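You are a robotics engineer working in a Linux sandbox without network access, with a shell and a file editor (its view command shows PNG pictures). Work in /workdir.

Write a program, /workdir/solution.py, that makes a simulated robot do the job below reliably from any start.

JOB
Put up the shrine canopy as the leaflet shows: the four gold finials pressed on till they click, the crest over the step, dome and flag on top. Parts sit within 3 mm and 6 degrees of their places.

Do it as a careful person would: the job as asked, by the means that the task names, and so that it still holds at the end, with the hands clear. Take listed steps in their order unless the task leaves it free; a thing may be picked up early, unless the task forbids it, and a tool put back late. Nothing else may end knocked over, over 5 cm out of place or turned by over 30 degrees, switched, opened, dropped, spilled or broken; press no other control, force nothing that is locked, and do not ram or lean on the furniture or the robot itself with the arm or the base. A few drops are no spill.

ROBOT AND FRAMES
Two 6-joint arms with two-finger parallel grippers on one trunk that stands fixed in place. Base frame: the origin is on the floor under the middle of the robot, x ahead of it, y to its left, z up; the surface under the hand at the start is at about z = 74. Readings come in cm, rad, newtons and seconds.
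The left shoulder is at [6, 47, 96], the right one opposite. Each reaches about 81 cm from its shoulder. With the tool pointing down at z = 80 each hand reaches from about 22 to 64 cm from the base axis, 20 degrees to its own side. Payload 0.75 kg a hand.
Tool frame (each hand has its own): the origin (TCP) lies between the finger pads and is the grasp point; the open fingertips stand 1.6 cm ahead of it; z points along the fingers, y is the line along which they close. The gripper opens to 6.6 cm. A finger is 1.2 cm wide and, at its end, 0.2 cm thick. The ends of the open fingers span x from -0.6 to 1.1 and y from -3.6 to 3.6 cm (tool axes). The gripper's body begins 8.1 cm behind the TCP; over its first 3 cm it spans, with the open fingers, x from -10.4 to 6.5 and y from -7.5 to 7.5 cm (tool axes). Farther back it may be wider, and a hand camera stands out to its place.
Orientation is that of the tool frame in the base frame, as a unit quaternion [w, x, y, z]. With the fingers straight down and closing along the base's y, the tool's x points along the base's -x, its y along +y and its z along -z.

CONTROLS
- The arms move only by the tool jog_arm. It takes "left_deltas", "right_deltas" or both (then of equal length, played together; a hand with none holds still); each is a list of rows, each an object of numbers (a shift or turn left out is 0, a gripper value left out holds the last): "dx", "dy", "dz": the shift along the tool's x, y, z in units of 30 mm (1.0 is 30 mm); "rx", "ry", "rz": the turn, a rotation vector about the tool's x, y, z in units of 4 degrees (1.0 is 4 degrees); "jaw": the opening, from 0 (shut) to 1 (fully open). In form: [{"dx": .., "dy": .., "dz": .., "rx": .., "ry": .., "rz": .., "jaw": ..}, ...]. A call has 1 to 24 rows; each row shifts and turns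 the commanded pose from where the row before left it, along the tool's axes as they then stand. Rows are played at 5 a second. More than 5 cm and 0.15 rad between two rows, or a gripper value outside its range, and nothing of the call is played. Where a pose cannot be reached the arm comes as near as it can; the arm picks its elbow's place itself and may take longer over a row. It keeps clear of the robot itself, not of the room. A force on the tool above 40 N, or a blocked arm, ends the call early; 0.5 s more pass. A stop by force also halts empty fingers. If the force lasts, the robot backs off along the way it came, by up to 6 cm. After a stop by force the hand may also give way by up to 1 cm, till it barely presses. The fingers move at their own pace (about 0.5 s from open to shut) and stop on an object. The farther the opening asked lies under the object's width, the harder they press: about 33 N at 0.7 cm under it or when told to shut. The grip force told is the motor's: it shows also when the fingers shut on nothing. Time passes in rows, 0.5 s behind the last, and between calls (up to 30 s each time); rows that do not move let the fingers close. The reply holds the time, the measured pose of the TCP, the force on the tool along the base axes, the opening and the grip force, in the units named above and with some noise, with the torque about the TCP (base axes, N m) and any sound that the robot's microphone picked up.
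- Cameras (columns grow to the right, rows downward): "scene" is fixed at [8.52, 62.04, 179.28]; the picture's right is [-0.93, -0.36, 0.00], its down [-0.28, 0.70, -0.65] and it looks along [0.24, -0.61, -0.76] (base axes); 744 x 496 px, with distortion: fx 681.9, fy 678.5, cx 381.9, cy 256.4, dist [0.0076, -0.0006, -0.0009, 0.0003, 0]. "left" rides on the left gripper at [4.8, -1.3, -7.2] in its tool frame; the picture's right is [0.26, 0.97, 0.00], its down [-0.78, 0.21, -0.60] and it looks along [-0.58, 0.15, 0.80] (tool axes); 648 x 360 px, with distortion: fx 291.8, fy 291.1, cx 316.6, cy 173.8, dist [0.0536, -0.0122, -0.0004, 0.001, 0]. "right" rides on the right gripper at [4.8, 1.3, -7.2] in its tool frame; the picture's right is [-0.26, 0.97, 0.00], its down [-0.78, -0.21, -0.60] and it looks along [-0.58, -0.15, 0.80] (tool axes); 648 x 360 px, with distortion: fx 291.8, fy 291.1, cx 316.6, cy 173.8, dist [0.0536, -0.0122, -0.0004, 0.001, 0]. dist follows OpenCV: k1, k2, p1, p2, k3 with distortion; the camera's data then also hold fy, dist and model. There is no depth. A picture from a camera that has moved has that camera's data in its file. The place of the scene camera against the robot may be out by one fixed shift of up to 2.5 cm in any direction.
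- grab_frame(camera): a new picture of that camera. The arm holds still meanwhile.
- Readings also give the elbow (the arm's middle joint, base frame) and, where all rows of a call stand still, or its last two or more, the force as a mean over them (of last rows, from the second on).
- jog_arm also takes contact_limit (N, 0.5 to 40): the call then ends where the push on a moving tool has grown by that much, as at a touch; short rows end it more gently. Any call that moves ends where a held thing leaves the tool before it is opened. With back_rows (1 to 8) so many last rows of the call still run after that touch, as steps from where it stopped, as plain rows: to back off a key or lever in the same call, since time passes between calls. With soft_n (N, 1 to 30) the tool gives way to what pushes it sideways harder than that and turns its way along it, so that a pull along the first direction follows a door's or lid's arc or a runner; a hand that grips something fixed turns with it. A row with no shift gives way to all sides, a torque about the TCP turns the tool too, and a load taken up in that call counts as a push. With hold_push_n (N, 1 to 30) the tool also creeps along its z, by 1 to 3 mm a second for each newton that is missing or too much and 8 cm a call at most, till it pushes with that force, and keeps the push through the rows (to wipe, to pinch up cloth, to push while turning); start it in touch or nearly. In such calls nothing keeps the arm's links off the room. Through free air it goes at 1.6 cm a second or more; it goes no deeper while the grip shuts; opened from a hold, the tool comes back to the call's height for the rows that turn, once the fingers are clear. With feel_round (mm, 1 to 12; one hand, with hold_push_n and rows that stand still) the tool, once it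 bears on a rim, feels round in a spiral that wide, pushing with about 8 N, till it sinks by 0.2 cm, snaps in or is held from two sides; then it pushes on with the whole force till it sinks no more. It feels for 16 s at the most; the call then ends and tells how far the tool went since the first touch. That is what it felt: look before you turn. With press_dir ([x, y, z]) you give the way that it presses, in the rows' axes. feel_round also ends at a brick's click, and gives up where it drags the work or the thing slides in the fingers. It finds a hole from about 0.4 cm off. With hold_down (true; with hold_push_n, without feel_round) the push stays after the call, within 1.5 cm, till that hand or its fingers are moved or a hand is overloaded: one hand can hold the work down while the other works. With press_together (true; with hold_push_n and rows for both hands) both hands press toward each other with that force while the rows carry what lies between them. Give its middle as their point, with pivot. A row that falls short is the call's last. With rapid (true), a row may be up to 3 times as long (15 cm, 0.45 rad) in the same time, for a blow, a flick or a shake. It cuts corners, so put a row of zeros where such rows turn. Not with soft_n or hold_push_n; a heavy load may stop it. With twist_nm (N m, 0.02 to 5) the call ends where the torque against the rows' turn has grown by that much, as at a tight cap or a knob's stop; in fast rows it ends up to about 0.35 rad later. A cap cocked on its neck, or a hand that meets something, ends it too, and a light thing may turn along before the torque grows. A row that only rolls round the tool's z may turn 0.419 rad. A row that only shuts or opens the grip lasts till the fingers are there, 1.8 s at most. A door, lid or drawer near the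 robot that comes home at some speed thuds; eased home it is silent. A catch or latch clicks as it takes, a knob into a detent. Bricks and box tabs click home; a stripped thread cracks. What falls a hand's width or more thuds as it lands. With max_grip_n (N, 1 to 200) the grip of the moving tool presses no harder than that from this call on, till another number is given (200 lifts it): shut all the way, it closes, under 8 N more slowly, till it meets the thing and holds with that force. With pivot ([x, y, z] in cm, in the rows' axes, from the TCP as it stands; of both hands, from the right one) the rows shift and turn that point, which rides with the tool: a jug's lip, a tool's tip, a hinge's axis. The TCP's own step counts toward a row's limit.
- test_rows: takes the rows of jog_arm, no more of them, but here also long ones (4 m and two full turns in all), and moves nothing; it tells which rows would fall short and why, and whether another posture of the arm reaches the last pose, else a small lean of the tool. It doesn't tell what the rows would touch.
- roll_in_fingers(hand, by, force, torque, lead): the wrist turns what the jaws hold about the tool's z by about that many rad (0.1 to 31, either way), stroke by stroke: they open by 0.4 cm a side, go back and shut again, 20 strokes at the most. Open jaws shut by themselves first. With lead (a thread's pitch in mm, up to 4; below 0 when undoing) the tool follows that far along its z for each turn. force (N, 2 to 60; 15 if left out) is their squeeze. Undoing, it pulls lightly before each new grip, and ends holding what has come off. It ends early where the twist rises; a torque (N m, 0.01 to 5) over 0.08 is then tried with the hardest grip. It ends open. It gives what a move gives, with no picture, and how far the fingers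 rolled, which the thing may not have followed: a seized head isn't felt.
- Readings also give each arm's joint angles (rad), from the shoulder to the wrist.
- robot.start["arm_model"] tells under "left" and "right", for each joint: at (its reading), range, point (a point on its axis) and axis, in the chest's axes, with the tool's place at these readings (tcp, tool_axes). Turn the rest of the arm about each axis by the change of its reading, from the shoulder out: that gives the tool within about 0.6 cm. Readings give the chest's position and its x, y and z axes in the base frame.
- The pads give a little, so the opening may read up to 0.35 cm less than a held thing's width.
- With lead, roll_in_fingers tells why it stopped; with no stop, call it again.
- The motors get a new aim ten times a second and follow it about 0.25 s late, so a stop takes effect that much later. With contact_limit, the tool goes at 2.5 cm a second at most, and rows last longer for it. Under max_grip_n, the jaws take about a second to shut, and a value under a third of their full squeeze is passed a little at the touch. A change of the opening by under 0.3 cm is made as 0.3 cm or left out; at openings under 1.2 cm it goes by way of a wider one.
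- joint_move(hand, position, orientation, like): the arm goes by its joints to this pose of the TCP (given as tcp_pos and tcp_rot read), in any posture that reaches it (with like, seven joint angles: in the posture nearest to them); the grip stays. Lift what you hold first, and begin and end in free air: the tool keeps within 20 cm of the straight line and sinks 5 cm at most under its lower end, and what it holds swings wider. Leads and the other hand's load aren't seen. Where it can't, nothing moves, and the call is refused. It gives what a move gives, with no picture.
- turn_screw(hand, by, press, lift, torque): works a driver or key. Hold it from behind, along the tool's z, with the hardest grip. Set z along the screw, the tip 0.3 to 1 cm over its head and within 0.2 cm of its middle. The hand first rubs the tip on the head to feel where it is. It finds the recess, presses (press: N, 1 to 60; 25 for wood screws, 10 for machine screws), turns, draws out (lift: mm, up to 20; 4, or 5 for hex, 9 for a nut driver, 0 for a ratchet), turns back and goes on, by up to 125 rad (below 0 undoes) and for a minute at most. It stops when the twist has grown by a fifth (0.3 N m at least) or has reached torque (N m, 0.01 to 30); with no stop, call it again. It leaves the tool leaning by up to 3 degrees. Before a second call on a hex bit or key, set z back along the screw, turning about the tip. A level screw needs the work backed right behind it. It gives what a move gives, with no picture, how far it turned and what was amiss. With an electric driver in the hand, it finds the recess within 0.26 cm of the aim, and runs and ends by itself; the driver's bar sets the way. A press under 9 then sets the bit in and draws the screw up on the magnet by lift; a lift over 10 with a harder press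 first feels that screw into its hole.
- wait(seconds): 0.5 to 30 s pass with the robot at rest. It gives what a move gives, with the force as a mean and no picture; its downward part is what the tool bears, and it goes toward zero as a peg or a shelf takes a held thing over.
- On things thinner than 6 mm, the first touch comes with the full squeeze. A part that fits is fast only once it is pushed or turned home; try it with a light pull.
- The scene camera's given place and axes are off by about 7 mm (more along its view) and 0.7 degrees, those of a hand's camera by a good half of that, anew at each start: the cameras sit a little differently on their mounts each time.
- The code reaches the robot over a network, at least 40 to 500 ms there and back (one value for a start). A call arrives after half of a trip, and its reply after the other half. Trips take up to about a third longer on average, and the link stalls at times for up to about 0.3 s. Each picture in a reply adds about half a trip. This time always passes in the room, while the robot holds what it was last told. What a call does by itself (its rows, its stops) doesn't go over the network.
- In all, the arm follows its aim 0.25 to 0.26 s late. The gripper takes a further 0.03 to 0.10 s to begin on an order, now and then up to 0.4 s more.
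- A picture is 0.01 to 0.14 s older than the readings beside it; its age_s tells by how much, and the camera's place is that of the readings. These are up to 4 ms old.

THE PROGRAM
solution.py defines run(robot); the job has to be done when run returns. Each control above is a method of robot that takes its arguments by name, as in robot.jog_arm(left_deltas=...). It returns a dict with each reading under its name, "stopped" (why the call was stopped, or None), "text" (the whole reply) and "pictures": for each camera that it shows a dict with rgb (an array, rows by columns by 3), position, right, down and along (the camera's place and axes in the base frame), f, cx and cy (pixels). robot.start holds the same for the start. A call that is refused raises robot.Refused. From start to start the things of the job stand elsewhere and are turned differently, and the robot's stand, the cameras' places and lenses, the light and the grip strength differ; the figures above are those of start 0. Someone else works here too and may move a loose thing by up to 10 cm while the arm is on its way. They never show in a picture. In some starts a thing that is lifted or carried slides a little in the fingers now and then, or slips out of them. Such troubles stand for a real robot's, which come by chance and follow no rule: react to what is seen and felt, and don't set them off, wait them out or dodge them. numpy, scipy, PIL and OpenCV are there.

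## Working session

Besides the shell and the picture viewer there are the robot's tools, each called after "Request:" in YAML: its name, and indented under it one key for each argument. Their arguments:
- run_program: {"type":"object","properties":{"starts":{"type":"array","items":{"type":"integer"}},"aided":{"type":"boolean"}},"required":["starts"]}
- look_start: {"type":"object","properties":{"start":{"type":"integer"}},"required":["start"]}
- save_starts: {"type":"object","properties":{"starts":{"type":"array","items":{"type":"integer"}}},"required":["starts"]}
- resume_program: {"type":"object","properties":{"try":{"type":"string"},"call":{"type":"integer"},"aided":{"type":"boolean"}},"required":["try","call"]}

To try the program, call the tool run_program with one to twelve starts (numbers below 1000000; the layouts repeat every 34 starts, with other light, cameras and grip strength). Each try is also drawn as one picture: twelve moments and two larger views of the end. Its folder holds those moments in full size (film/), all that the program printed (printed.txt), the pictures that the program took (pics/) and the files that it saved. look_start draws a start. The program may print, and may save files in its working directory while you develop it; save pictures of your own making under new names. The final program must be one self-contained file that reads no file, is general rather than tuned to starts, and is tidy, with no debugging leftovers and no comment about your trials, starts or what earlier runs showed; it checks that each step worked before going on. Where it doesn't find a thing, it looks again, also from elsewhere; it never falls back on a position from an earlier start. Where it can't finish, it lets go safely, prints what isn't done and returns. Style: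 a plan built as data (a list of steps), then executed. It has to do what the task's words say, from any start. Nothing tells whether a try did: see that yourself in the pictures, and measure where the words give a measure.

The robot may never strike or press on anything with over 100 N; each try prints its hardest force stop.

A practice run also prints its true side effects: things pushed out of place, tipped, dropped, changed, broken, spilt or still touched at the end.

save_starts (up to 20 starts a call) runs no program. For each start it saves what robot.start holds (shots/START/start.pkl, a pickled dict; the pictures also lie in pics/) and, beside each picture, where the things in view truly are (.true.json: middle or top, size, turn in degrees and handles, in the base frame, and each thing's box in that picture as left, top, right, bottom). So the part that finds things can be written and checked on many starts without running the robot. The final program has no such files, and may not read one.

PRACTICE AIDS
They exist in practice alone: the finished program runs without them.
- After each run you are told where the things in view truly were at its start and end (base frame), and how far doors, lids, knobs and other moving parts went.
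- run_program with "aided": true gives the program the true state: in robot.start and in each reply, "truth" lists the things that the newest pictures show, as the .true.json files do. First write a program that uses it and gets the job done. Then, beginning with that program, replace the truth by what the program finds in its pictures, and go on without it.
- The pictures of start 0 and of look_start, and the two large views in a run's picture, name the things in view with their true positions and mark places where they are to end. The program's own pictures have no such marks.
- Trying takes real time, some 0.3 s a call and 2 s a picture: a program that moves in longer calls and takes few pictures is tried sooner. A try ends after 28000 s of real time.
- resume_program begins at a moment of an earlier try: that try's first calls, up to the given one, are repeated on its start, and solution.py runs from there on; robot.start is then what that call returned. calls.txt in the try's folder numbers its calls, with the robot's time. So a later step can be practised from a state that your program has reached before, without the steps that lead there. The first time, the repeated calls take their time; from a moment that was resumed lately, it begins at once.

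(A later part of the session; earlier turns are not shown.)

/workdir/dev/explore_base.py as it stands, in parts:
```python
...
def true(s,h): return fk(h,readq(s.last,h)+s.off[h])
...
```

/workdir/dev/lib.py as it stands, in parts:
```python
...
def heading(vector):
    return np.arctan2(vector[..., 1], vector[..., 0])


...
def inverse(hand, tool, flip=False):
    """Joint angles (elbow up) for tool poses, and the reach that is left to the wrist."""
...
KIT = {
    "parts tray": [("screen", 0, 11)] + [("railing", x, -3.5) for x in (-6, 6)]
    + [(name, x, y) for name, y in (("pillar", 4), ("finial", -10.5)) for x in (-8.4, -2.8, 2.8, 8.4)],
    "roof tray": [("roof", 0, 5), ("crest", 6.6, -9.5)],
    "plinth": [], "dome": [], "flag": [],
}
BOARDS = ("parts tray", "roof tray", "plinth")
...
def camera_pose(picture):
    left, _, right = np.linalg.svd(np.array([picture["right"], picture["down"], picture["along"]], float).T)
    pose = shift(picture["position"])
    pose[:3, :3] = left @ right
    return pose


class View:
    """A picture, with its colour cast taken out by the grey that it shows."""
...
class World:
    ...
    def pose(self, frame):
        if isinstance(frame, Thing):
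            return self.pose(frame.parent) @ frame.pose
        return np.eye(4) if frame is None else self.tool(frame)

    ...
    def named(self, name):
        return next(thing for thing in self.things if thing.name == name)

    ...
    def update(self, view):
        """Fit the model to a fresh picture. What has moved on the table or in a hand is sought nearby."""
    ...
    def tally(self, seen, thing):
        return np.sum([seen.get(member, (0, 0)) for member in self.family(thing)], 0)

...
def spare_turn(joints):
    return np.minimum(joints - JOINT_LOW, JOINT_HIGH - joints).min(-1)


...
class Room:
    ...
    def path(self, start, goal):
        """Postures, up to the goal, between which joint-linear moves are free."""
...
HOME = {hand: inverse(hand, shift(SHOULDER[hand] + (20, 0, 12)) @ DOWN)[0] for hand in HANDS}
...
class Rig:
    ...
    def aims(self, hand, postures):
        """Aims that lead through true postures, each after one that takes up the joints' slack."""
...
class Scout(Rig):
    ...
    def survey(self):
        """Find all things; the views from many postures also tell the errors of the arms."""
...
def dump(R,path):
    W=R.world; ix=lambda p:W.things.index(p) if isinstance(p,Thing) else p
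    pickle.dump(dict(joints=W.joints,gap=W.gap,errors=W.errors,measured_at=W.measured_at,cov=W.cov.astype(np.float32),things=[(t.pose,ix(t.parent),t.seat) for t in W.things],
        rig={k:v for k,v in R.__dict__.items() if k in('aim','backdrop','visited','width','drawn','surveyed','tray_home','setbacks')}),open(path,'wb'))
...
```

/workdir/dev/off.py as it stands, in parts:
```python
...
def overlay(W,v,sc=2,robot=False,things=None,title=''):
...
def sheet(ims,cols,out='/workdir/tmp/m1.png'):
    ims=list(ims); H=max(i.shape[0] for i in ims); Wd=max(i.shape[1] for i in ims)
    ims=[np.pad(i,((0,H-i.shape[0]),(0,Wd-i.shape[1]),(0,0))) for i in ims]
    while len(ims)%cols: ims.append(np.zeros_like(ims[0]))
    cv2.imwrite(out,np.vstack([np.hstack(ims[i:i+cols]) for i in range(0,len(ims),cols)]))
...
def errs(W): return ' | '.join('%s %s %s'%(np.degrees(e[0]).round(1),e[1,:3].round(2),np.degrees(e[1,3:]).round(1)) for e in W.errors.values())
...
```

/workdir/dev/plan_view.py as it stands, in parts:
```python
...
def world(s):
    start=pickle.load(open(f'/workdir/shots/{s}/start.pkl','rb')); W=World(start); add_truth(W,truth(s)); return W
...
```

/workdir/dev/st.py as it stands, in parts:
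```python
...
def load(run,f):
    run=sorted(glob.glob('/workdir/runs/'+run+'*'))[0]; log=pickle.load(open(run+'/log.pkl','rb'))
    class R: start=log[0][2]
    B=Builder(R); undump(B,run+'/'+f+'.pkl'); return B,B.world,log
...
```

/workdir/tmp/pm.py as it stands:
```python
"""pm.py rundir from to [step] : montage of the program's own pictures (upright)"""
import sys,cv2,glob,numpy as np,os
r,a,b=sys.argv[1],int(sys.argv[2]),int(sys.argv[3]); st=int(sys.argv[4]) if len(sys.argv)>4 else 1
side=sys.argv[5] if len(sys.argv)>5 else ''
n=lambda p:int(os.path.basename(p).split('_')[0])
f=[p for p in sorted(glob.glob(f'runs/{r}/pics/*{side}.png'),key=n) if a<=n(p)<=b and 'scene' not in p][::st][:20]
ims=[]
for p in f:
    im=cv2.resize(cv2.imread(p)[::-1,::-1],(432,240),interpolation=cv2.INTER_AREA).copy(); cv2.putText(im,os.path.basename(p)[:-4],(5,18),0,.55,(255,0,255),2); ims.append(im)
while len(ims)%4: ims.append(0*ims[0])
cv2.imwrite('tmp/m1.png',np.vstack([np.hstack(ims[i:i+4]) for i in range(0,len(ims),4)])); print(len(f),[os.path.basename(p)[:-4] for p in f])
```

View /workdir/runs/054_start250/film.png

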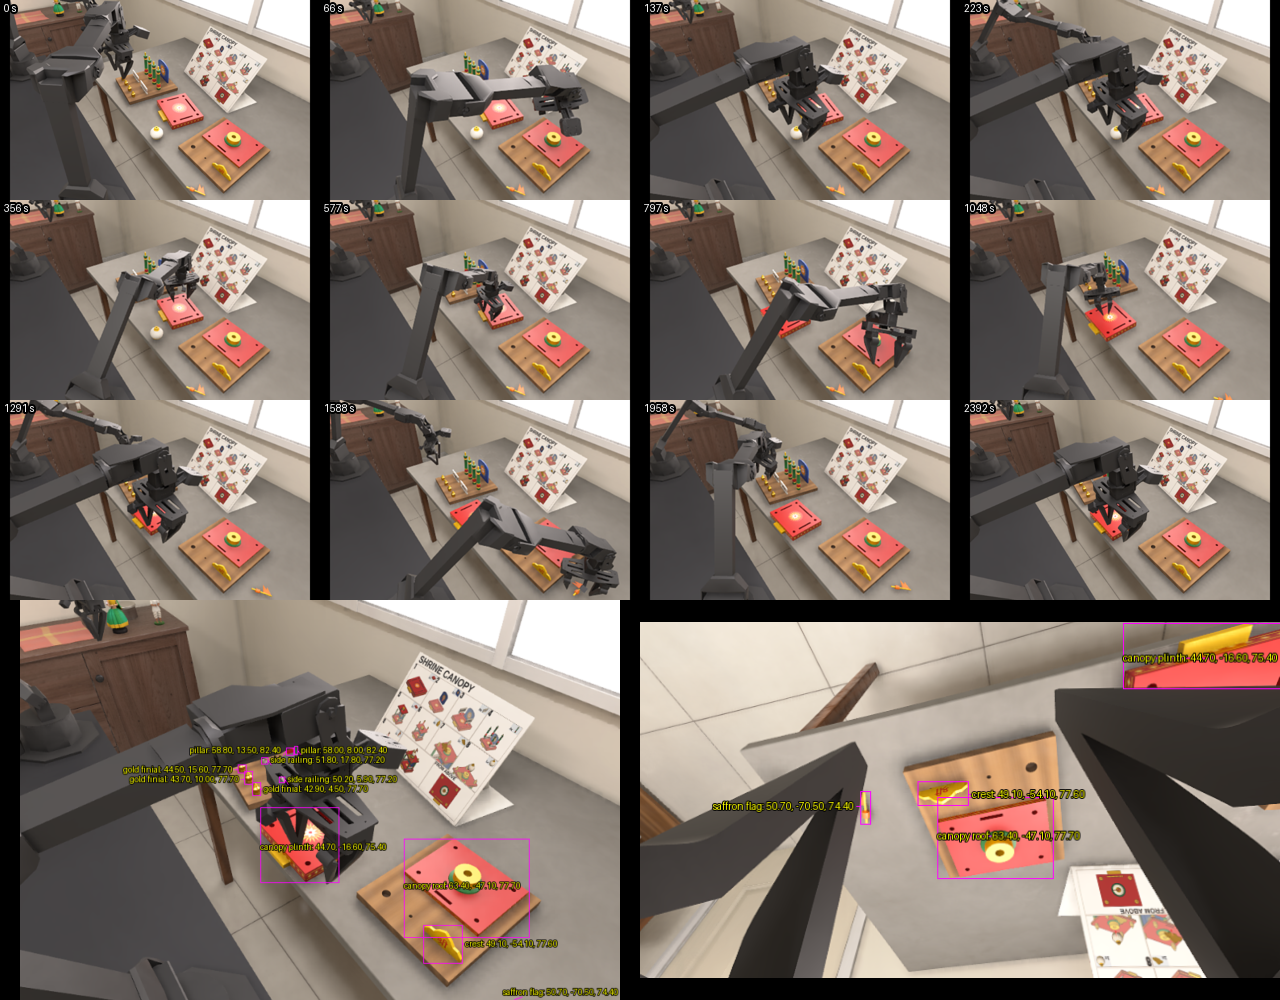

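```bash
cd /workdir && python3 tmp/pm.py 054_start250 1 110 && cat runs/054_start250/pics/018_right.json && cat dev/off.py | head -60 && cat dev/spy.py
```

```text
20 ['008_left', '012_left', '018_right', '022_right', '026_right', '030_right', '033_right', '038_right', '042_right', '045_right', '051_right', '056_right', '061_right', '071_right', '074_right', '080_left', '084_left', '087_left', '091_left', '095_left']
{"position": [20.48, -40.08, 115.84], "right": [-0.3462, 0.911, 0.2241], "down": [0.7271, 0.1096, 0.6777], "along": [0.5928, 0.3976, -0.7004], "f": 291.8, "cx": 316.6, "cy": 173.8, "fy": 291.1, "dist": [0.0536, -0.0122, -0.0004, 0.001, 0], "model": "radial", "age_s": 0.097}"""offline helpers (not part of the solution)"""
import sys,pickle,glob,os,time; sys.path.insert(0,'/workdir/dev')
from lib import *
np.set_printoptions(precision=2,suppress=True,linewidth=200)
def add_truth(W,truth,sig=1.):
    t={}
    for x in truth: t.setdefault(x['name'],x)
    P=lambda x,dy,z:shift(x['centre'][0],x['centre'][1],z)@turn(2,x['yaw']*DEG)@shift(0,dy,0)
    s=spread(.3*sig,.03,.1,1.*sig); put=lambda n,p,s=s:W.put(W.named(n),p,None,s)
    put('plinth',P(t['canopy plinth'],.9,74)); put('parts tray',P(t['back screen'],-11,74)); put('roof tray',P(t['canopy roof'],-5,74))
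    d=t.get('dome')
    if d and d['tilt']<5: put('dome',P(d,0,d['foot_top_z'][0]+1.2))
    d=t.get('saffron flag')
    if d and d['tilt']>80: put('flag',P(d,0,d['centre'][2]+.08)@turn(0,d['tilt']*DEG)@shift(-1.35,0,-2.05),spread(.4,.1,5,5))
def pics(run):
    log=pickle.load(open(run+'/log.pkl','rb')); F=sorted((f for f in glob.glob(run+'/pics/*.png') if '/000_' not in f),key=lambda f:int(os.path.basename(f).split('_')[0])); last=log[0][2]; i=0
    for n,k,rep,*c in log:
        if 'left_tcp_pos' in rep: last=rep
        if n=='grab_frame': yield os.path.basename(F[i])[:-4],k['camera'],last,rep['pictures'][k['camera']]; i+=1
def view_of(W,h,rep,pic):
    W.read(rep); W.joints[h]=W.refine(h,W.joints[h],camera_pose(pic)@inv(W.lens[h].mount))
    return View(h,W.lens[h],pic['rgb'])
def overlay(W,v,sc=2,robot=False,things=None,title=''):
    things=W.things if things is None else things
    placed=W.in_camera(v.hand,things); im=cv2.resize(np.clip(v.image,0,255).astype(np.uint8)[...,::-1],None,fx=sc,fy=sc,interpolation=cv2.INTER_CUBIC)
    px=lambda p:tuple(np.round(((p+.5)*sc-.5)*16).astype(int))
    if things:
        e=visible_edges(v.lens,placed,len(things))
        if len(e.owners):
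            poses=np.array([p for _,p in placed]); rot=poses[e.owners,:3,:3]
            P=np.einsum('nij,nj->ni',rot,e.points)+poses[e.owners,:3,3]; n=edge_normals(v.lens,P,np.einsum('nij,nj->ni',rot,e.tangents)); u=v.lens.project(P)
            o=v.find_edges(u,n,e.sides,np.full(len(u),2.5))
            for a,b in zip(u,o): cv2.circle(im,px(a),int(8*sc),(255,0,255) if not np.isfinite(b) else (255,255,0) if abs(b)<.6 else (255,0,0),-1,cv2.LINE_AA,4)
    if robot:
        for s,p in placed[len(things):]:
            for q in s.pieces:
                P=apply(p,np.vstack([q.lower,q.upper])); k=len(q.lower)
                for i,j in [(i,(i+1)%k) for i in range(k)]+[(k+i,k+(i+1)%k) for i in range(k)]+[(i,k+i) for i in range(k)]:
                    L=P[i]+np.linspace(0,1,12)[:,None]*(P[j]-P[i]); L=L[L[:,2]>.8]
                    if len(L)>1: cv2.polylines(im,[((v.lens.project(L)+.5)*sc).astype(np.int32)],False,(0,255,0),1)
    im=im[::-1,::-1].copy(); cv2.putText(im,title,(5,18),0,.6,(255,0,255),2); return im
def sheet(ims,cols,out='/workdir/tmp/m1.png'):
    ims=list(ims); H=max(i.shape[0] for i in ims); Wd=max(i.shape[1] for i in ims)
    ims=[np.pad(i,((0,H-i.shape[0]),(0,Wd-i.shape[1]),(0,0))) for i in ims]
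    while len(ims)%cols: ims.append(np.zeros_like(ims[0]))
    cv2.imwrite(out,np.vstack([np.hstack(ims[i:i+cols]) for i in range(0,len(ims),cols)]))
def cal18(W):
    W.errors['left'][0]=np.radians([-.2,.5,-.5,-.4,2.2,-2.9]); W.errors['right'][0]=np.radians([.4,.6,-1.1,-1.3,1.5,2.2])
    W.errors['left'][1]=np.r_[-.36,.3,.45,np.radians([-.28,-.05,.17])]; W.errors['right'][1]=np.r_[-.02,-.2,-.44,np.radians([-.22,-.31,-.12])]
    for k in(0,18): W.cov[k:k+12,k:k+12]*=.05
def errs(W): return ' | '.join('%s %s %s'%(np.degrees(e[0]).round(1),e[1,:3].round(2),np.degrees(e[1,3:]).round(1)) for e in W.errors.values())
def snaps(run):
    """(snap, world, view) for each picture of a run with the harness' snapshots"""
    log=pickle.load(open(run+'/log.pkl','rb')); S=pickle.load(open(run+'/snaps.pkl','rb'))
    F=sorted((f for f in glob.glob(run+'/pics/*.png') if '/000_' not in f),key=lambda f:int(os.path.basename(f).split('_')[0]))
    calls=[i for i,l in enumerate(log) if l[0]=='grab_frame']
    return log,S,dict(zip(calls,F))
def restore_snap(log,s,F):
    W=World(log[0][2]); W.joints=dict(s['joints']); W.gap=dict(s['gap']); W.errors={h:e.copy() for h,e in s['errors'].items()}; W.measured_at=dict(s['measured_at'])
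    for t,(n,p,seen) in zip(W.things,s['things']): W.put(t,p,None,spread(.03,.03,.2,.2))


# ---- development harness (never part of the final program)
import pickle, time, os, traceback, sys
np.set_printoptions(precision=2, suppress=True, linewidth=200)
LOGF=[None]; SPY=[None]; STEPS=set()
def log(*a):
    if LOGF[0]: print('%4d'%(len(SPY[0].log)-1),*a,file=LOGF[0],flush=True)
class Spy:
    def __init__(s, robot):
        s.r = robot; s.start = robot.start; s.Refused = robot.Refused; s.log = [('start', {}, robot.start)]; s.last = robot.start; s.snaps=[]; s.truth=robot.start.get('truth')
    def __getattr__(s, name):
        def call(**k):
            try: rep = getattr(s.r, name)(**k)
            except s.Refused as e:
                s.log.append((name, k, {'refused': str(e)})); log('REFUSED', name, e); raise
            slim = dict(rep); slim['pictures'] = {c: {a: b for a, b in p.items() if a != 'rgb'} for c, p in rep.get('pictures', {}).items()}
            s.log.append((name, k, slim)); s.truth=rep.get('truth')
            if 'clock' in rep:
                s.last = rep
                if tail(rep): log('TEXT', name, tail(rep)[:260])
            return rep
        return call
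def tail(rep): return ' | '.join(l for l in rep['text'].split('\n') if not l.startswith(('left_', 'right_', 'chest', 'clock')) and 'joints allow' not in l and not l.startswith('stops so far') and ' mean' not in l[:40])
def seen(R,t): return ' '.join('%d/%d'%tuple(R.world.tally(s,t)) for s in R.sights)
def true_finial(R,part):
    p=R.world.pose(part)[:3,3]; T=SPY[0] and SPY[0].truth
    return [(t['centre'],t['tilt']) for t in T or [] if part.name in t['name'] and norm(np.array(t['centre'][:2])-p[:2])<3]
def true_near(goal):
    T=SPY[0] and SPY[0].truth
    return [(t['centre'],t['tilt']) for t in T or [] if 'finial' in t['name'] and norm(np.array(t['centre'][:2])-goal[:2,3])<4]
def log_step(R,at):
    if at not in STEPS and SPY[0]:
        STEPS.add(at); W=R.world
        log('==',PLAN[at][0],'t',SPY[0].last.get('clock'),'cpu %.0f'%time.process_time())
        if at==1: log([(n,W.named(n).pose[:3,3],round(np.degrees(heading(W.named(n).pose[:,0])))) for n in KIT])
        if LOGF[0]: dump(R,'state_%d.pkl'%at)
def log_trouble(R):
    tb=traceback.extract_tb(sys.exc_info()[2]); log('!! TROUBLE',sys.exc_info()[1],'|',' '.join(f.name for f in tb[1:]))
    if LOGF[0]: dump(R,'trouble_%d.pkl'%(len(SPY[0].log)-1))
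def dump(R,path):
    W=R.world; ix=lambda p:W.things.index(p) if isinstance(p,Thing) else p
    pickle.dump(dict(joints=W.joints,gap=W.gap,errors=W.errors,measured_at=W.measured_at,cov=W.cov.astype(np.float32),things=[(t.pose,ix(t.parent),t.seat) for t in W.things],
        rig={k:v for k,v in R.__dict__.items() if k in('aim','backdrop','visited','width','drawn','surveyed','tray_home','setbacks')}),open(path,'wb'))
def undump(R,path):
    R.world.calibrated=True
    d=pickle.load(open(path,'rb')); W=R.world
    for k in('joints','gap','errors','measured_at'): setattr(W,k,d[k])
    W.cov=d['cov'].astype(float)
    seats=[a[2] for _,_,a in PLAN if len(a)==3]
    for t,(p,par,seat) in zip(W.things,d['things']): t.pose,t.parent,t.seat=p,W.things[par] if isinstance(par,int) else par,None if seat is None else min(seats,key=lambda s:norm(s-seat))
    R.__dict__.update(d['rig'])
_update=World.update
def _recorded(W,view):
    out=_update(W,view); r=SPY[0]
    if r: r.snaps.append(dict(call=len(r.log)-1,hand=view.hand,joints=dict(W.joints),gap=dict(W.gap),errors={h:e.copy() for h,e in W.errors.items()},measured_at=dict(W.measured_at),things=[(t.name,W.pose(t),out.get(t,(0,0))) for t in W.things]))
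    return out
World.update=_recorded
def after(cls,name,fn):
    old=getattr(cls,name)
    def new(s,*a,**k):
        out=old(s,*a,**k)
        if LOGF[0]:
            try: fn(s,out,*a,**k)
            except Exception as e: log('LOGFAIL',name,repr(e))
        return out
    setattr(cls,name,new)
def before(cls,name,fn):
    old=getattr(cls,name)
    def new(s,*a,**k):
        if LOGF[0]:
            try: fn(s,*a,**k)
            except Exception as e: log('LOGFAIL',name,repr(e))
        return old(s,*a,**k)
    setattr(cls,name,new)
D6=(1,1,1,57,57,57)
after(Rig,'glide',lambda s,o,hand,goal,step=1,pivot=0,push=0: push>10 and log('      press',push,tail(s.reply),to_twist(inv(goal)@s.world.tool(hand))*D6,s.reply[hand+'_contact_force'],s.world.gap[hand],true_near(goal)))
after(Scout,'relocate',lambda s,o,t: o and log('   relocated',t.name,s.world.tally(s.sights[-1],t),s.world.pose(t)[:3,3],lean_of(t.pose)*57))
after(Scout,'confirm',lambda s,o,t: log('   confirm',t.name,o,seen(s,t),s.world.pose(t)[:3,3],'rel',None if t.parent is None else to_twist(t.pose)*D6))
after(Handler,'close_in',lambda s,o,hand,goal,back: log('      close',back,o,(inv(s.world.tool(hand))@goal@shift(0,0,-back))[:3,3],s.reply[hand+'_contact_force']))
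before(Handler,'pick',lambda s,hand,part,lean,i: log(part.name,hand,i,np.degrees(lean_of(grasps_of(part.name).tools[i]@DOWN)).round(),grasps_of(part.name).tools[i][:3,3]))
for _n in('pull_nearer','set_down','draw'): before(Handler,_n,lambda s,*a,_n=_n: log('  ',_n,getattr(a[0],'name',a[0])))
after(Handler,'hand_over',lambda s,o,g,part,*a: log('   hand_over',g,part.name,o,seen(s,part)))
after(Builder,'seen_down',lambda s,o,part,place,allowed: log('   seen down',o,s.offset(part,place)*D6,seen(s,part),true_finial(s,part)))
before(Builder,'point_flag',lambda s,seat: log('   point flag',to_twist(inv(seat)@s.world.named('flag').pose)*D6))
after(Builder,'best_hand',lambda s,o,part,*a: log('   best hand',part.name,o))
after(Builder,'seat',lambda s,o,part,place,spin: log('   seated',s.offset(part,place)*D6,seen(s,part),true_finial(s,part)))
_insist=Rig.insist
def _ins(s,*things):
    f=sys._getframe(1)
    if f.f_code.co_name=='measure':
        q=f.f_locals['self']; log('   tip',q.tip_now(),'rot',np.degrees(to_twist(inv(q.world.pose(q.base)@q.seat)@q.world.pose(q.part))[3:]),s.reply.get(q.hand+'_contact_force'),seen(s,q.part),seen(s,q.base),true_finial(s,q.part))
    elif f.f_code.co_name in('inspect','draw'): log('   insist',[(t.name,seen(s,t),to_twist(t.pose)*D6) for t in things])
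    return _insist(s,*things)
Rig.insist=_ins
_follow=follow_in_grip
def follow_in_grip(world,view,part,m,e):
    again=_follow(world,view,part,m,e)
    if again: log('   followed',part.name,(m,e),world.tally(again,part))
    return again
def _step(at,action):
    def go(R,*a):
        log_step(R,at)
        try: return action(R,*a)
        except Exception: log_trouble(R); raise
    return go
PLAN[:]=[(t,_step(k,f),a) for k,(t,f,a) in enumerate(PLAN)]
Builder.recover=_step(0,Builder.recover)
_run=run
def run(robot):
    r=SPY[0]=Spy(robot); LOGF[0]=open('log.txt','w')
    try: _run(r)
    except Exception: traceback.print_exc(); log(traceback.format_exc())
    finally:
        log('END t',r.last.get('clock'),'cpu %.0f'%time.process_time(),'MB',__import__('resource').getrusage(0).ru_maxrss//1024); pickle.dump(r.log,open('log.pkl','wb')); pickle.dump(r.snaps,open('snaps.pkl','wb'))
```

View /workdir/tmp/m1.png

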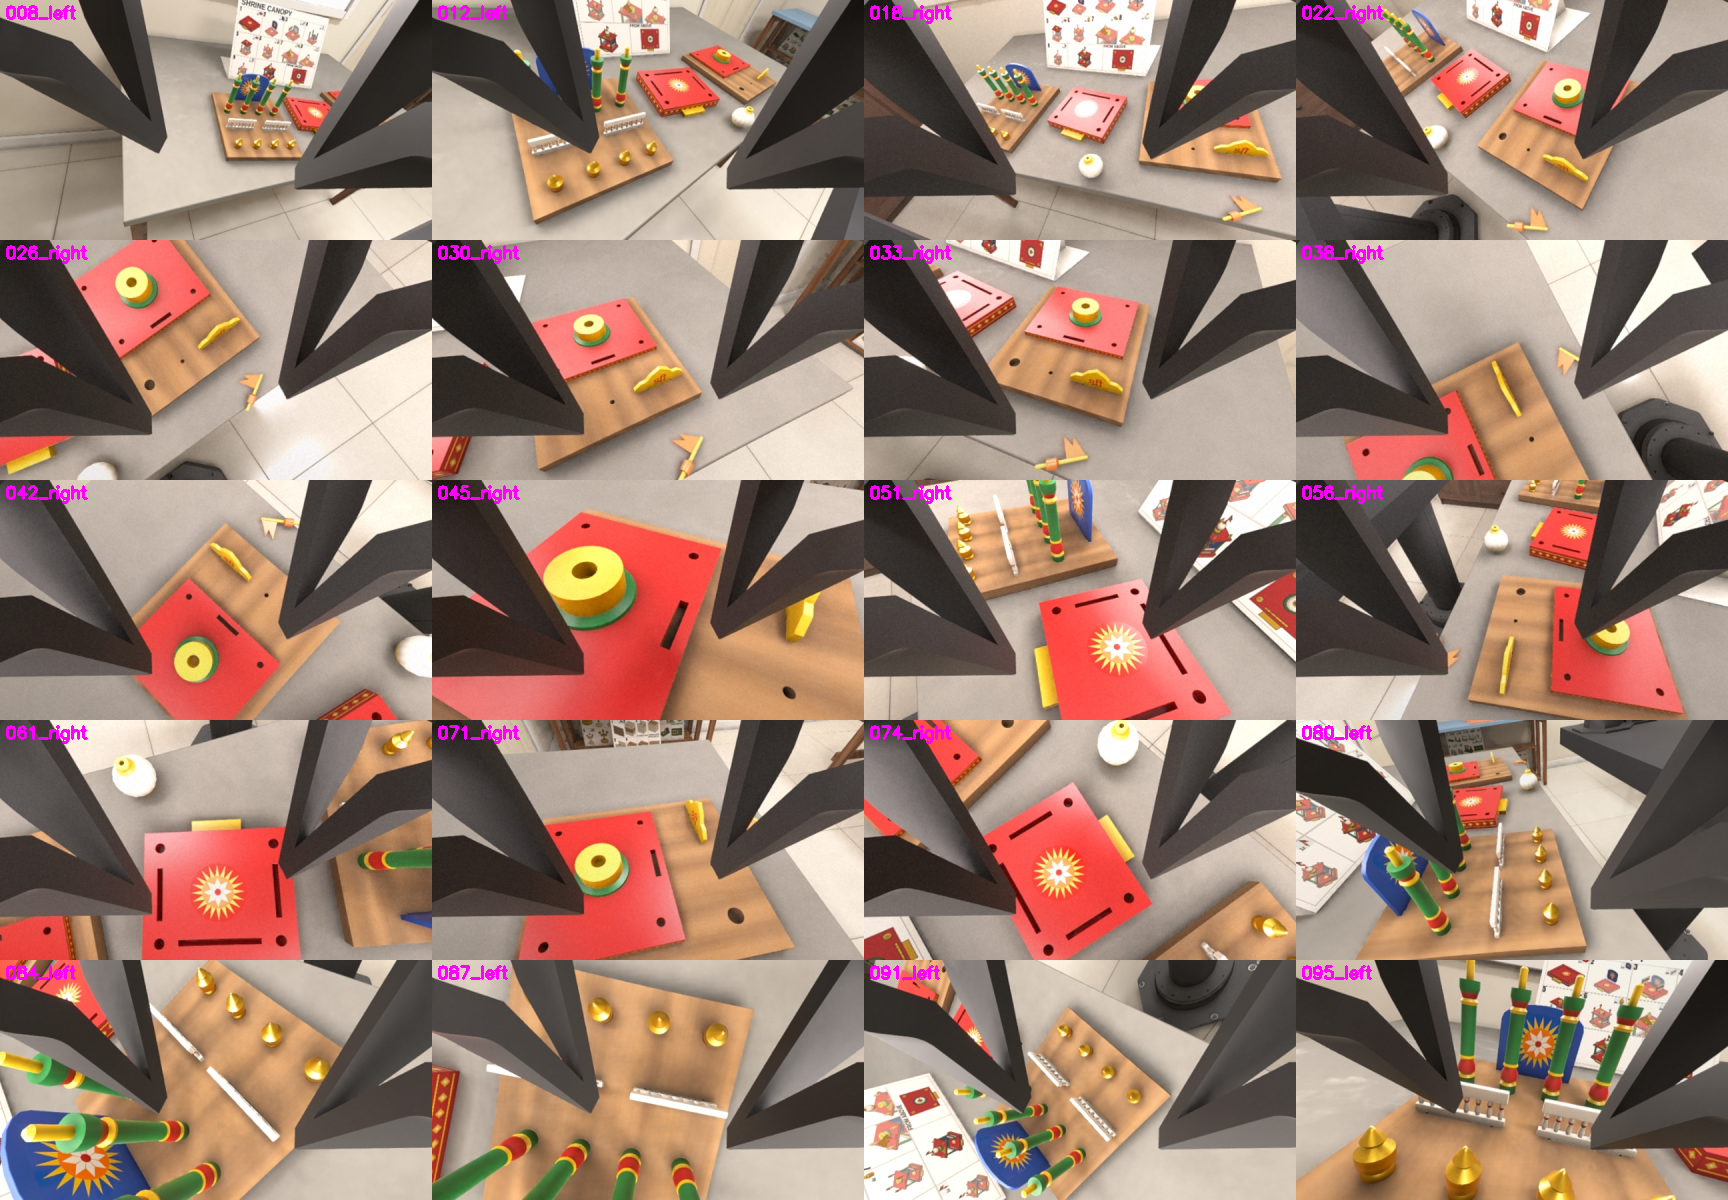

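```bash
cd /workdir && cat dev/mock.py | head -70; sed -n '/^def inverse/,/^def spare_turn/p' src/10_maths.py | head -90; sed -n '/^class Lens/,/def project/p' src/30_vision.py; cat dev/build.sh; ls shots | head -80 | tr '\n' ' '
```

```text
"""mock.py starts...: plays the plan without physics or pictures"""
import sys; sys.path.insert(0,'/workdir/dev')
from plan_view import *
import lib
NOISE=float(os.environ.get('NOISE',1))
def lying_dome(W,s):
    d=[t for t in truth(s) if t['name']=='dome']
    if d and d[0]['tilt']>20:
        d=d[0]; poses,_=list(resting_poses('dome'))[1]
        W.put(W.named('dome'),shift(d['centre'][0],d['centre'][1],TABLE)@turn(2,d['yaw']*DEG)@poses[0],None,SEATED)
    f=[t for t in truth(s) if t['name']=='saffron flag']
    if W.named('flag').lost:
        c=f[0]['centre'] if f else (W.trays_x(),-60,0); W.put(W.named('flag'),shift(c[0],c[1],75.4),None,SEATED)
class Mock(Builder):
    def __init__(s,n):
        s.rng=np.random.default_rng(n); var,n=divmod(n,100)
        class R: start=pickle.load(open(f'/workdir/shots/{n}/start.pkl','rb'))
        super().__init__(R); add_truth(s.world,truth(n)); lying_dome(s.world,n); s.surveyed=True; s.notes=[]; W=s.world
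        f=W.named('flag')
        if var%2 and lean_of(f.pose)>1: c=shift(1.35,0,2.05); f.pose=f.pose@c@turn(2,np.pi)@inv(c)
        s.backdrop=shift(max(W.trays_x()+17,*(W.named(k).pose[0,3]+8 for k in('flag','dome'))),0,TABLE); s.moves=0
        for h in HANDS: W.joints[h]=HOME[h]; s.aim[h]=HOME[h]
    def call(s,*a,**k): pass
    def aims(s,hand,P): return [(p,p) for p in P]
    def swing(s,hand,aim): s.aim[hand]=s.world.joints[hand]=aim; s.moves+=1
    def play(s,hand,aims,pause=1): s.aim[hand]=s.world.joints[hand]=aims[-1]
    def relax(s,hand): pass
    def push_on(s,hand): return 0
    def jaws(s,hand,gap): s.world.gap[hand]=gap if gap else s.want
    def grip(s,hand,part,grasp,width):
        s.want=width-.1; n=s.rng.normal(size=6)*(.1,0,.1,0,1.5*DEG,0)*NOISE; return from_twist(n)@super().grip(hand,part,grasp,width)
    def press(s,hand,goal,pushes):
        s.glide(hand,goal); ok=bool(s.held(hand))!=bool(os.environ.get('SH')); s.snaps+=ok; return ok
    def look(s,*h): s.sights=[{}]
    def shows(s,t,e=0): return True
    def find(s,t): pass
    def relocate(s,t): return False
    def watch(s,*a,**k):
        if not os.environ.get('FAST'): super().watch(*a,**k)
    def pick(s,hand,part,lean,index): s.notes.append('%s%s%d'%(part.name[:2],hand[0].upper(),np.degrees(lean_of(grasps_of(part.name).tools[index]@DOWN)).round())); super().pick(hand,part,lean,index)
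    def hand_over(s,*a):
        r=super().hand_over(*a); s.notes.append('>' if r else 'x'); return r
    def draw(s,b,*a): s.notes.append('DRAW-'+b.name[:2]); super().draw(b,*a)
    def set_down(s,*a): s.notes.append('DOWN'); super().set_down(*a)
if os.environ.get('V'): lib.log=lambda *a:any(k in str(a[0]) for k in os.environ['V'].split(',')) and print(*a)
if __name__=='__main__':
  for n in map(int,sys.argv[1:]):
    M=Mock(n); t0=time.process_time(); lib.Builder=lambda r:M; lib.print=lambda *a:(lambda t:t in M.notes or M.notes.append(t))('[%s]'%' '.join(a).replace('no grasp leads from the','nograsp').replace('to its place','')[:60])
    try: lib._run(None)
    except Exception: traceback.print_exc()
    print(n,'cpu %.0f'%(time.process_time()-t0),M.moves,' '.join(M.notes).replace('[The shrine canopy is up.]','OK')[:600],flush=True)
def inverse(hand, tool, flip=False):
    """Joint angles (elbow up) for tool poses, and the reach that is left to the wrist."""
    wrist = tool[..., :3, 3] - HAND_LENGTH * tool[..., :3, 2] - SHOULDER[hand]
    upper, crook = norm(UPPER_ARM), np.arctan2(UPPER_ARM[0], UPPER_ARM[2])
    span = norm(wrist, axis=-1)
    bend = np.arccos(np.clip((span ** 2 - upper ** 2 - FOREARM ** 2) / (2 * upper * FOREARM), -1, 1))
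    waist = heading(wrist)
    pitch = (np.arctan2(norm(wrist[..., :2], axis=-1), wrist[..., 2]) - crook
             - np.arctan2(FOREARM * np.sin(bend), upper + FOREARM * np.cos(bend)))
    rest = turn(1, -pitch - bend - crook) @ turn(2, -waist) @ tool
    roll, nod = heading(rest[..., :3, 2]), lean_of(rest)
    spin = np.arctan2(rest[..., 2, 1], -rest[..., 2, 0])
    half = np.where(flip, np.pi, 0.0)
    joints = [waist, pitch, bend + crook, wrap(roll + half), np.where(flip, -nod, nod), wrap(spin + half)]
    return np.stack(joints, -1) * MIRROR[hand], upper + FOREARM - span


class Lens:
    """Projection of a hand camera, and its given place in the tool frame."""

    def __init__(self, picture, tool):
        self.focal = np.array([picture["f"], picture.get("fy", picture["f"])])
        self.centre = np.array([picture["cx"], picture["cy"]])
        self.dist = np.array(picture.get("dist", np.zeros(5)), float)
        self.size = np.array(picture["rgb"].shape[1::-1])
        self.mount = inv(tool) @ camera_pose(picture)

    def project(self, points):
#!/bin/bash
# build.sh [extra files]: src + harness -> dev/lib.py and (with extras) solution.py
cd /workdir; cat src/*.py dev/spy.py > dev/lib.py
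cat src/*.py dev/spy.py "$@" > solution.py
0 1 10 11 12 13 14 15 16 17 18 19 2 20 21 22 23 24 25 26 27 28 29 3 30 31 32 33 4 5 6 7 8 9 
```

Request:
save_starts:
  starts: [250]

```text
shots/250: start.pkl, pics/000_scene.true.json, pics/000_right.true.json, pics/000_left.true.json
```

```bash
cd /workdir && cat src/*.py dev/spy.py > dev/lib.py && cat > dev/replay.py <<'EOF'
"""replay.py rundir start [n]: plays the survey on a run's saved pictures"""
import sys,json; sys.path.insert(0,'/workdir/dev')
from off import *
import lib
from PIL import Image
class Done(Exception): pass
class Replay(Builder):
    def __init__(s,run,n,count=40,talk=True):
        class R: start=pickle.load(open(f'/workdir/shots/{n}/start.pkl','rb'))
        super().__init__(R); s.talk=talk; s.ims=[]; s.count=count
        s.F=sorted((f for f in glob.glob(run+'/pics/*.png') if '/000_' not in f and 'scene' not in f),key=lambda f:int(os.path.basename(f).split('_')[0]))
    def call(s,*a,**k): pass
    def swing(s,hand,aim): s.aim[hand]=s.world.joints[hand]=aim
    def play(s,hand,aims,pause=1): s.aim[hand]=s.world.joints[hand]=aims[-1]
    def jaws(s,hand,gap): s.world.gap[hand]=gap
    def report(s):
        W=s.world
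        if s.sights and s.talk:
            print(s.name,'off %.2f'%s.off,' '.join('%s %d/%d'%(n[:6],*W.tally(s.sights[-1],W.named(n))) for n in KIT),'|',errs(W))
            print('      ',[(n[:6],W.named(n).pose[:2,3].round(1).tolist(),round(np.degrees(heading(W.named(n).pose[:,0])),1)) for n in BOARDS if not W.named(n).lost],flush=True)
            s.ims.append(overlay(W,s.view,1,things=[t for t in W.things if not t.lost],title=s.name))
    def look(s,*hands):
        W=s.world; want=dict(W.joints)
        if s.sights: W.joints=dict(s.was); s.report(); W.joints=want
        if s.count==0: raise Done
        s.count-=1
        for hand in hands:
            f=s.F.pop(0); s.name=os.path.basename(f)[:-4]; h=s.name.split('_')[1]
            pic=json.load(open(f[:-3]+'json')); tool=camera_pose({k:np.array(v) for k,v in pic.items()})@inv(W.lens[h].mount)
            c=[inverse(h,tool,fl)[0] for fl in(False,True)]
            if h!=hand: print('hand differs',s.name); W.joints[hand]=HOME[hand]
            j=min(c,key=lambda j:norm(j-W.joints[h])+10*(spare_turn(j)<-.1)); s.off=norm(j-W.joints[h]); W.joints[h]=s.aim[h]=j
            s.view=View(h,W.lens[h],np.array(Image.open(f).convert('RGB'))); s.sights=[W.update(s.view)]
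        s.was=dict(W.joints)
if __name__=='__main__':
    R=Replay('/workdir/runs/'+sys.argv[1],int(sys.argv[2]),int(sys.argv[3]))
    try: R.survey(); R.report(); print('surveyed')
    except Done: pass
    pickle.dump(R.ims,open('/workdir/tmp/ims.pkl','wb')); sheet(R.ims[:9],3)
EOF
time python3 dev/replay.py 054_start250 250 30; python3 -c "
import json
for c in ('scene','left','right'):
    for t in json.load(open('shots/250/pics/000_%s.true.json'%c)):
        if isinstance(t,dict) and t['name'] in('canopy plinth','back screen','canopy roof','dome','saffron flag'): print(t['name'],t['centre'],t['yaw'])
"
```

```text
008_left off 0.03 parts  0/0 roof t 0/0 plinth 0/0 dome 0/0 flag 0/0 | [-0.1 -0.3 -0.4  2.2 -1.5 -0.1] [ 0.01 -0.01 -0.07] [-0.1 -0.  -0. ] | [0. 0. 0. 0. 0. 0.] [0. 0. 0.] [0. 0. 0.]
       [('parts ', [58.0, 6.4], np.float64(-101.4))]
012_left off 0.02 parts  368/406 roof t 0/0 plinth 0/0 dome 0/0 flag 0/0 | [ 2.9  2.  -4.7  1.3  1.1 -2.8] [1.07 0.54 1.57] [ 0.4 -0.8 -0.6] | [0. 0. 0. 0. 0. 0.] [0. 0. 0.] [0. 0. 0.]
       [('parts ', [56.5, 3.4], np.float64(-107.4)), ('roof t', [49.9, -53.4], np.float64(-96.8)), ('plinth', [54.0, -24.9], np.float64(-111.2))]
018_right off 0.02 parts  167/190 roof t 27/325 plinth 28/234 dome 10/64 flag 0/0 | [ 2.6  2.  -4.7  1.3  1.  -2.6] [1.2  0.46 1.42] [ 0.4 -0.8 -0.7] | [-1.1 -0.3  0.3  0.2  1.2  4.4] [-0.16 -0.08 -0.41] [-0.  -0.   0.1]
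       [('parts ', [58.1, 7.8], np.float64(-101.7)), ('roof t', [50.6, -52.9], np.float64(-96.3)), ('plinth', [54.5, -24.3], np.float64(-110.7))]
022_right off 0.04 parts  105/119 roof t 9/277 plinth 18/194 dome 0/0 flag 22/23 | [ 2.6  2.  -4.7  1.3  1.  -2.6] [1.21 0.45 1.39] [ 0.4 -0.8 -0.7] | [-1.5  0.   0.3  0.2  1.5  3.1] [-0.08  0.06 -0.36] [-0.3  0.1  0.2]
       [('parts ', [57.6, 8.2], np.float64(-100.9)), ('roof t', [50.6, -52.8], np.float64(-96.3)), ('plinth', [54.5, -24.3], np.float64(-110.7))]
026_right off 0.29 parts  0/0 roof t 4/304 plinth 0/64 dome 0/0 flag 16/19 | [ 2.6  2.  -4.7  1.3  1.  -2.6] [1.22 0.45 1.39] [ 0.4 -0.8 -0.7] | [-1.6  0.   0.   0.2  1.8  3.1] [-0.07  0.37  0.22] [-0.4  0.1  0.2]
       [('parts ', [58.1, 8.5], np.float64(-101.0)), ('roof t', [50.7, -52.8], np.float64(-96.2)), ('plinth', [54.6, -24.3], np.float64(-110.7))]
030_right off 0.35 parts  0/0 roof t 13/369 plinth 5/25 dome 0/0 flag 20/20 | [ 2.6  2.  -4.7  1.3  1.  -2.6] [1.22 0.45 1.39] [ 0.4 -0.8 -0.7] | [-1.7 -0.1  0.1  0.3  1.8  3. ] [-0.09  0.41  0.34] [-0.4  0.1  0.2]
       [('parts ', [58.2, 8.4], np.float64(-101.0)), ('roof t', [50.7, -52.8], np.float64(-96.3)), ('plinth', [54.6, -24.3], np.float64(-110.7))]
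033_right off 1.88 parts  0/0 roof t 386/392 plinth 28/78 dome 0/0 flag 81/81 | [ 1.8  2.  -4.9  1.2  1.1 -2.2] [1.31 0.41 1.42] [ 0.3 -0.8 -0.7] | [-2.3 -0.2  0.2  0.3  1.9  2.9] [-0.1   0.46  0.28] [-0.2  0.1  0.2]
       [('parts ', [58.6, 8.0], np.float64(-101.5)), ('roof t', [57.6, -49.1], np.float64(-90.7)), ('plinth', [55.8, -23.4], np.float64(-109.6))]
038_right off 2.62 parts  0/0 roof t 187/194 plinth 0/0 dome 0/0 flag 31/35 | [ 1.8  2.  -4.9  1.2  1.1 -2.2] [1.31 0.4  1.41] [ 0.3 -0.8 -0.7] | [-2.2 -0.   0.1  0.3  2.   3. ] [-0.05  0.49  0.26] [-0.3  0.   0.1]
       [('parts ', [58.5, 8.2], np.float64(-101.4)), ('roof t', [57.7, -49.0], np.float64(-90.6)), ('plinth', [55.9, -23.4], np.float64(-109.5))]
042_right off 0.84 parts  0/0 roof t 326/339 plinth 13/93 dome 0/0 flag 37/43 | [ 1.8  2.  -4.9  1.2  1.1 -2.2] [1.31 0.4  1.41] [ 0.3 -0.8 -0.7] | [-2.2 -0.1  0.1  0.3  2.   3. ] [-0.03  0.49  0.27] [-0.3  0.   0.1]
       [('parts ', [58.5, 8.1], np.float64(-101.5)), ('roof t', [57.6, -49.0], np.float64(-90.7)), ('plinth', [55.9, -23.4], np.float64(-109.5))]
045_right off 0.89 parts  0/0 roof t 233/255 plinth 0/0 dome 0/0 flag 0/0 | [ 1.8  2.  -4.9  1.2  1.1 -2.2] [1.31 0.4  1.42] [ 0.3 -0.8 -0.7] | [-2.3 -0.   0.   0.3  2.1  3. ] [-0.03  0.48  0.27] [-0.3 -0.   0. ]
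       [('parts ', [58.6, 8.1], np.float64(-101.5)), ('roof t', [57.6, -49.0], np.float64(-90.7)), ('plinth', [55.9, -23.4], np.float64(-109.5))]
051_right off 0.33 parts  308/322 roof t 0/0 plinth 220/223 dome 0/0 flag 0/0 | [ 1.5  2.1 -4.9  1.2  1.  -2.1] [1.37 0.37 1.35] [ 0.3 -0.8 -0.7] | [-2.3 -0.1  0.1  0.3  2.1  2.9] [-0.06  0.49  0.28] [-0.3  0.   0.1]
       [('parts ', [58.4, 8.0], np.float64(-101.4)), ('roof t', [57.6, -49.0], np.float64(-90.6)), ('plinth', [58.7, -20.3], np.float64(-105.3))]
056_right off 1.16 parts  60/69 roof t 298/310 plinth 96/99 dome 0/0 flag 15/17 | [ 1.5  2.1 -4.9  1.2  1.  -2.1] [1.37 0.38 1.37] [ 0.3 -0.8 -0.7] | [-2.4 -0.  -0.   0.3  2.1  2.9] [-0.08  0.48  0.27] [-0.3  0.   0.1]
       [('parts ', [58.5, 7.8], np.float64(-101.5)), ('roof t', [57.6, -49.1], np.float64(-90.7)), ('plinth', [58.8, -20.4], np.float64(-105.4))]
061_right off 1.04 parts  107/110 roof t 33/33 plinth 264/265 dome 0/0 flag 0/0 | [ 1.5  2.1 -4.9  1.2  1.  -2.1] [1.36 0.38 1.37] [ 0.3 -0.8 -0.7] | [-2.4  0.  -0.   0.3  2.1  2.9] [-0.09  0.48  0.25] [-0.3  0.   0.1]
       [('parts ', [58.6, 7.8], np.float64(-101.5)), ('roof t', [57.6, -49.2], np.float64(-90.7)), ('plinth', [58.9, -20.4], np.float64(-105.4))]
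071_right off 2.74 parts  0/0 roof t 320/338 plinth 0/0 dome 0/0 flag 0/0 | [ 1.5  2.1 -4.9  1.2  1.  -2.1] [1.36 0.38 1.37] [ 0.3 -0.8 -0.7] | [-2.4  0.  -0.   0.3  2.1  2.9] [-0.09  0.49  0.24] [-0.3 -0.   0.1]
       [('parts ', [58.5, 7.8], np.float64(-101.5)), ('roof t', [57.6, -49.2], np.float64(-90.7)), ('plinth', [58.9, -20.4], np.float64(-105.4))]
074_right off 1.19 parts  93/98 roof t 35/35 plinth 248/250 dome 73/75 flag 0/0 | [ 1.5  2.1 -4.9  1.2  1.  -2.1] [1.37 0.37 1.37] [ 0.3 -0.8 -0.7] | [-2.3  0.  -0.1  0.3  2.1  2.9] [-0.08  0.47  0.26] [-0.3 -0.   0. ]
       [('parts ', [58.5, 7.9], np.float64(-101.5)), ('roof t', [57.6, -49.1], np.float64(-90.6)), ('plinth', [58.8, -20.3], np.float64(-105.3))]
hand differs 080_left
080_left off 2.30 parts  433/618 roof t 39/41 plinth 45/52 dome 25/31 flag 6/6 | [-0.1  2.2 -6.5  1.6  3.1 -0.3] [ 1.37 -0.65  1.63] [-0.4 -0.2 -0.3] | [-2.6 -0.   0.   0.3  2.1  2.9] [-0.09  0.47  0.26] [-0.3 -0.   0. ]
       [('parts ', [58.7, 7.7], np.float64(-101.7)), ('roof t', [57.6, -49.3], np.float64(-90.9)), ('plinth', [58.9, -20.5], np.float64(-105.6))]
084_left off 0.84 parts  526/712 roof t 0/0 plinth 0/16 dome 0/0 flag 0/0 | [ 0.4  1.8 -3.3  2.   0.1 -0.3] [ 1.06 -0.11  0.29] [-0.4  0.2  0. ] | [-2.1 -0.  -0.   0.3  2.1  2.8] [-0.08  0.49  0.26] [-0.3 -0.   0. ]
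       [('parts ', [58.3, 8.1], np.float64(-101.2)), ('roof t', [57.6, -48.9], np.float64(-90.4)), ('plinth', [58.7, -20.1], np.float64(-105.1))]
087_left off 1.43 parts  398/459 roof t 0/0 plinth 28/36 dome 0/0 flag 0/0 | [ 0.3  1.3 -2.4  2.1 -0.5  0. ] [ 0.59 -0.04  0.24] [-0.2  0.3  0.2] | [-1.8 -0.   0.   0.3  2.   2.8] [-0.07  0.5   0.25] [-0.3 -0.   0. ]
       [('parts ', [57.8, 8.4], np.float64(-100.8)), ('roof t', [57.7, -48.6], np.float64(-89.9)), ('plinth', [58.4, -17.2], np.float64(-104.5))]
091_left off 0.66 parts  554/717 roof t 0/6 plinth 0/7 dome 0/0 flag 0/0 | [ 0.3  1.1 -2.   2.1 -0.7  0.2] [ 0.46 -0.04  0.22] [-0.3  0.2  0.1] | [-1.6 -0.   0.   0.3  2.   2.8] [-0.07  0.51  0.25] [-0.3 -0.   0. ]
       [('parts ', [57.7, 8.5], np.float64(-100.6)), ('roof t', [57.7, -48.5], np.float64(-89.8)), ('plinth', [58.3, -17.1], np.float64(-104.3))]
095_left off 1.03 parts  744/883 roof t 0/0 plinth 2/10 dome 0/0 flag 0/0 | [ 0.2  0.7 -1.5  2.  -1.2  0.3] [0.41 0.13 0.36] [-0.1 -0.  -0.1] | [-1.5 -0.   0.   0.3  2.   2.7] [-0.06  0.5   0.26] [-0.3 -0.1  0. ]
       [('parts ', [57.6, 8.6], np.float64(-100.5)), ('roof t', [57.7, -48.4], np.float64(-89.7)), ('plinth', [58.2, -17.0], np.float64(-104.3))]
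098_left off 2.60 parts  586/654 roof t 63/65 plinth 131/162 dome 0/0 flag 0/0 | [ 0.2  0.6 -1.4  2.  -1.2  0.4] [0.41 0.13 0.34] [-0.1 -0.1 -0.1] | [-1.5  0.   0.   0.3  2.   2.7] [-0.06  0.51  0.25] [-0.3 -0.1  0. ]
       [('parts ', [57.5, 8.7], np.float64(-100.4)), ('roof t', [57.7, -48.4], np.float64(-89.6)), ('plinth', [58.4, -19.6], np.float64(-104.2))]
102_left off 1.49 parts  51/56 roof t 89/91 plinth 217/258 dome 43/45 flag 11/13 | [ 0.2  0.5 -1.3  2.  -1.2  0.4] [0.41 0.12 0.33] [-0.2 -0.  -0.2] | [-1.5  0.   0.   0.3  2.   2.7] [-0.06  0.51  0.25] [-0.3 -0.1  0. ]
       [('parts ', [57.5, 8.7], np.float64(-100.4)), ('roof t', [57.7, -48.3], np.float64(-89.6)), ('plinth', [58.4, -19.6], np.float64(-104.2))]
110_right off 1.44 parts  21/21 roof t 4/4 plinth 178/183 dome 0/0 flag 0/0 | [ 0.2  0.5 -1.3  2.  -1.2  0.4] [0.41 0.12 0.33] [-0.2 -0.  -0.2] | [-1.5 -0.   0.   0.3  2.   2.7] [-0.06  0.51  0.25] [-0.3 -0.1  0. ]
       [('parts ', [57.5, 8.7], np.float64(-100.4)), ('roof t', [57.7, -48.3], np.float64(-89.6)), ('plinth', [58.4, -19.6], np.float64(-104.2))]
114_right off 1.41 parts  75/80 roof t 0/0 plinth 168/174 dome 0/0 flag 0/0 | [ 0.2  0.5 -1.3  2.  -1.2  0.4] [0.41 0.12 0.33] [-0.2 -0.  -0.2] | [-1.5 -0.   0.   0.3  2.   2.7] [-0.07  0.51  0.26] [-0.3 -0.1  0. ]
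       [('parts ', [57.5, 8.7], np.float64(-100.4)), ('roof t', [57.7, -48.3], np.float64(-89.6)), ('plinth', [58.4, -19.6], np.float64(-104.2))]
hand differs 121_left
121_left off 1.15 parts  651/733 roof t 0/0 plinth 44/45 dome 0/0 flag 0/0 | [ 0.2  0.4 -1.1  2.  -1.2  0.5] [0.45 0.13 0.35] [-0.2 -0.  -0.1] | [-1.4  0.   0.   0.4  2.   2.6] [-0.06  0.52  0.25] [-0.3 -0.1  0. ]
       [('parts ', [57.4, 8.7], np.float64(-100.3)), ('roof t', [57.7, -48.3], np.float64(-89.5)), ('plinth', [58.4, -19.6], np.float64(-104.1))]
hand differs 124_left
124_left off 1.32 parts  557/605 roof t 0/0 plinth 0/0 dome 0/0 flag 0/0 | [ 0.2  0.4 -1.   2.1 -1.3  0.5] [0.39 0.18 0.33] [-0.1  0.  -0.1] | [-1.4  0.   0.   0.4  2.   2.6] [-0.06  0.52  0.25] [-0.3 -0.1  0. ]
       [('parts ', [57.4, 8.7], np.float64(-100.3)), ('roof t', [57.7, -48.3], np.float64(-89.5)), ('plinth', [58.3, -19.5], np.float64(-104.1))]
hand differs 127_left
127_left off 2.27 parts  550/588 roof t 0/0 plinth 0/0 dome 0/0 flag 0/0 | [ 0.2  0.3 -0.9  2.1 -1.3  0.5] [0.37 0.2  0.33] [-0.1  0.  -0.1] | [-1.3 -0.   0.   0.4  2.   2.6] [-0.06  0.52  0.25] [-0.3 -0.1  0. ]
       [('parts ', [57.3, 8.8], np.float64(-100.2)), ('roof t', [57.7, -48.2], np.float64(-89.4)), ('plinth', [58.3, -19.5], np.float64(-104.0))]
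hand differs 131_left
131_left off 2.14 parts  415/461 roof t 0/0 plinth 0/0 dome 0/0 flag 0/0 | [ 0.2  0.3 -0.9  2.  -1.3  0.7] [0.36 0.22 0.29] [-0.2  0.  -0.1] | [-1.3  0.   0.   0.4  2.   2.6] [-0.06  0.52  0.25] [-0.3 -0.1  0. ]
       [('parts ', [57.3, 8.8], np.float64(-100.2)), ('roof t', [57.7, -48.2], np.float64(-89.4)), ('plinth', [58.3, -19.4], np.float64(-104.0))]
hand differs 136_left
136_left off 2.07 parts  684/741 roof t 0/0 plinth 39/39 dome 0/0 flag 0/0 | [ 0.2  0.3 -0.8  2.  -1.3  0.6] [0.36 0.23 0.3 ] [-0.2  0.  -0.1] | [-1.3  0.   0.   0.4  2.   2.6] [-0.06  0.52  0.25] [-0.3 -0.1  0. ]
       [('parts ', [57.3, 8.8], np.float64(-100.2)), ('roof t', [57.7, -48.2], np.float64(-89.4)), ('plinth', [58.3, -19.4], np.float64(-104.0))]
hand differs 140_left
140_left off 1.83 parts  648/694 roof t 113/117 plinth 155/191 dome 0/0 flag 0/0 | [ 0.2  0.3 -0.8  2.  -1.3  0.6] [0.36 0.23 0.3 ] [-0.2  0.  -0.1] | [-1.3  0.   0.   0.4  2.   2.6] [-0.06  0.52  0.24] [-0.3 -0.1  0. ]
       [('parts ', [57.3, 8.8], np.float64(-100.2)), ('roof t', [57.7, -48.2], np.float64(-89.4)), ('plinth', [58.3, -19.4], np.float64(-104.0))]
real	1m48.772s
user	3m23.835s
sys	0m0.346s
```

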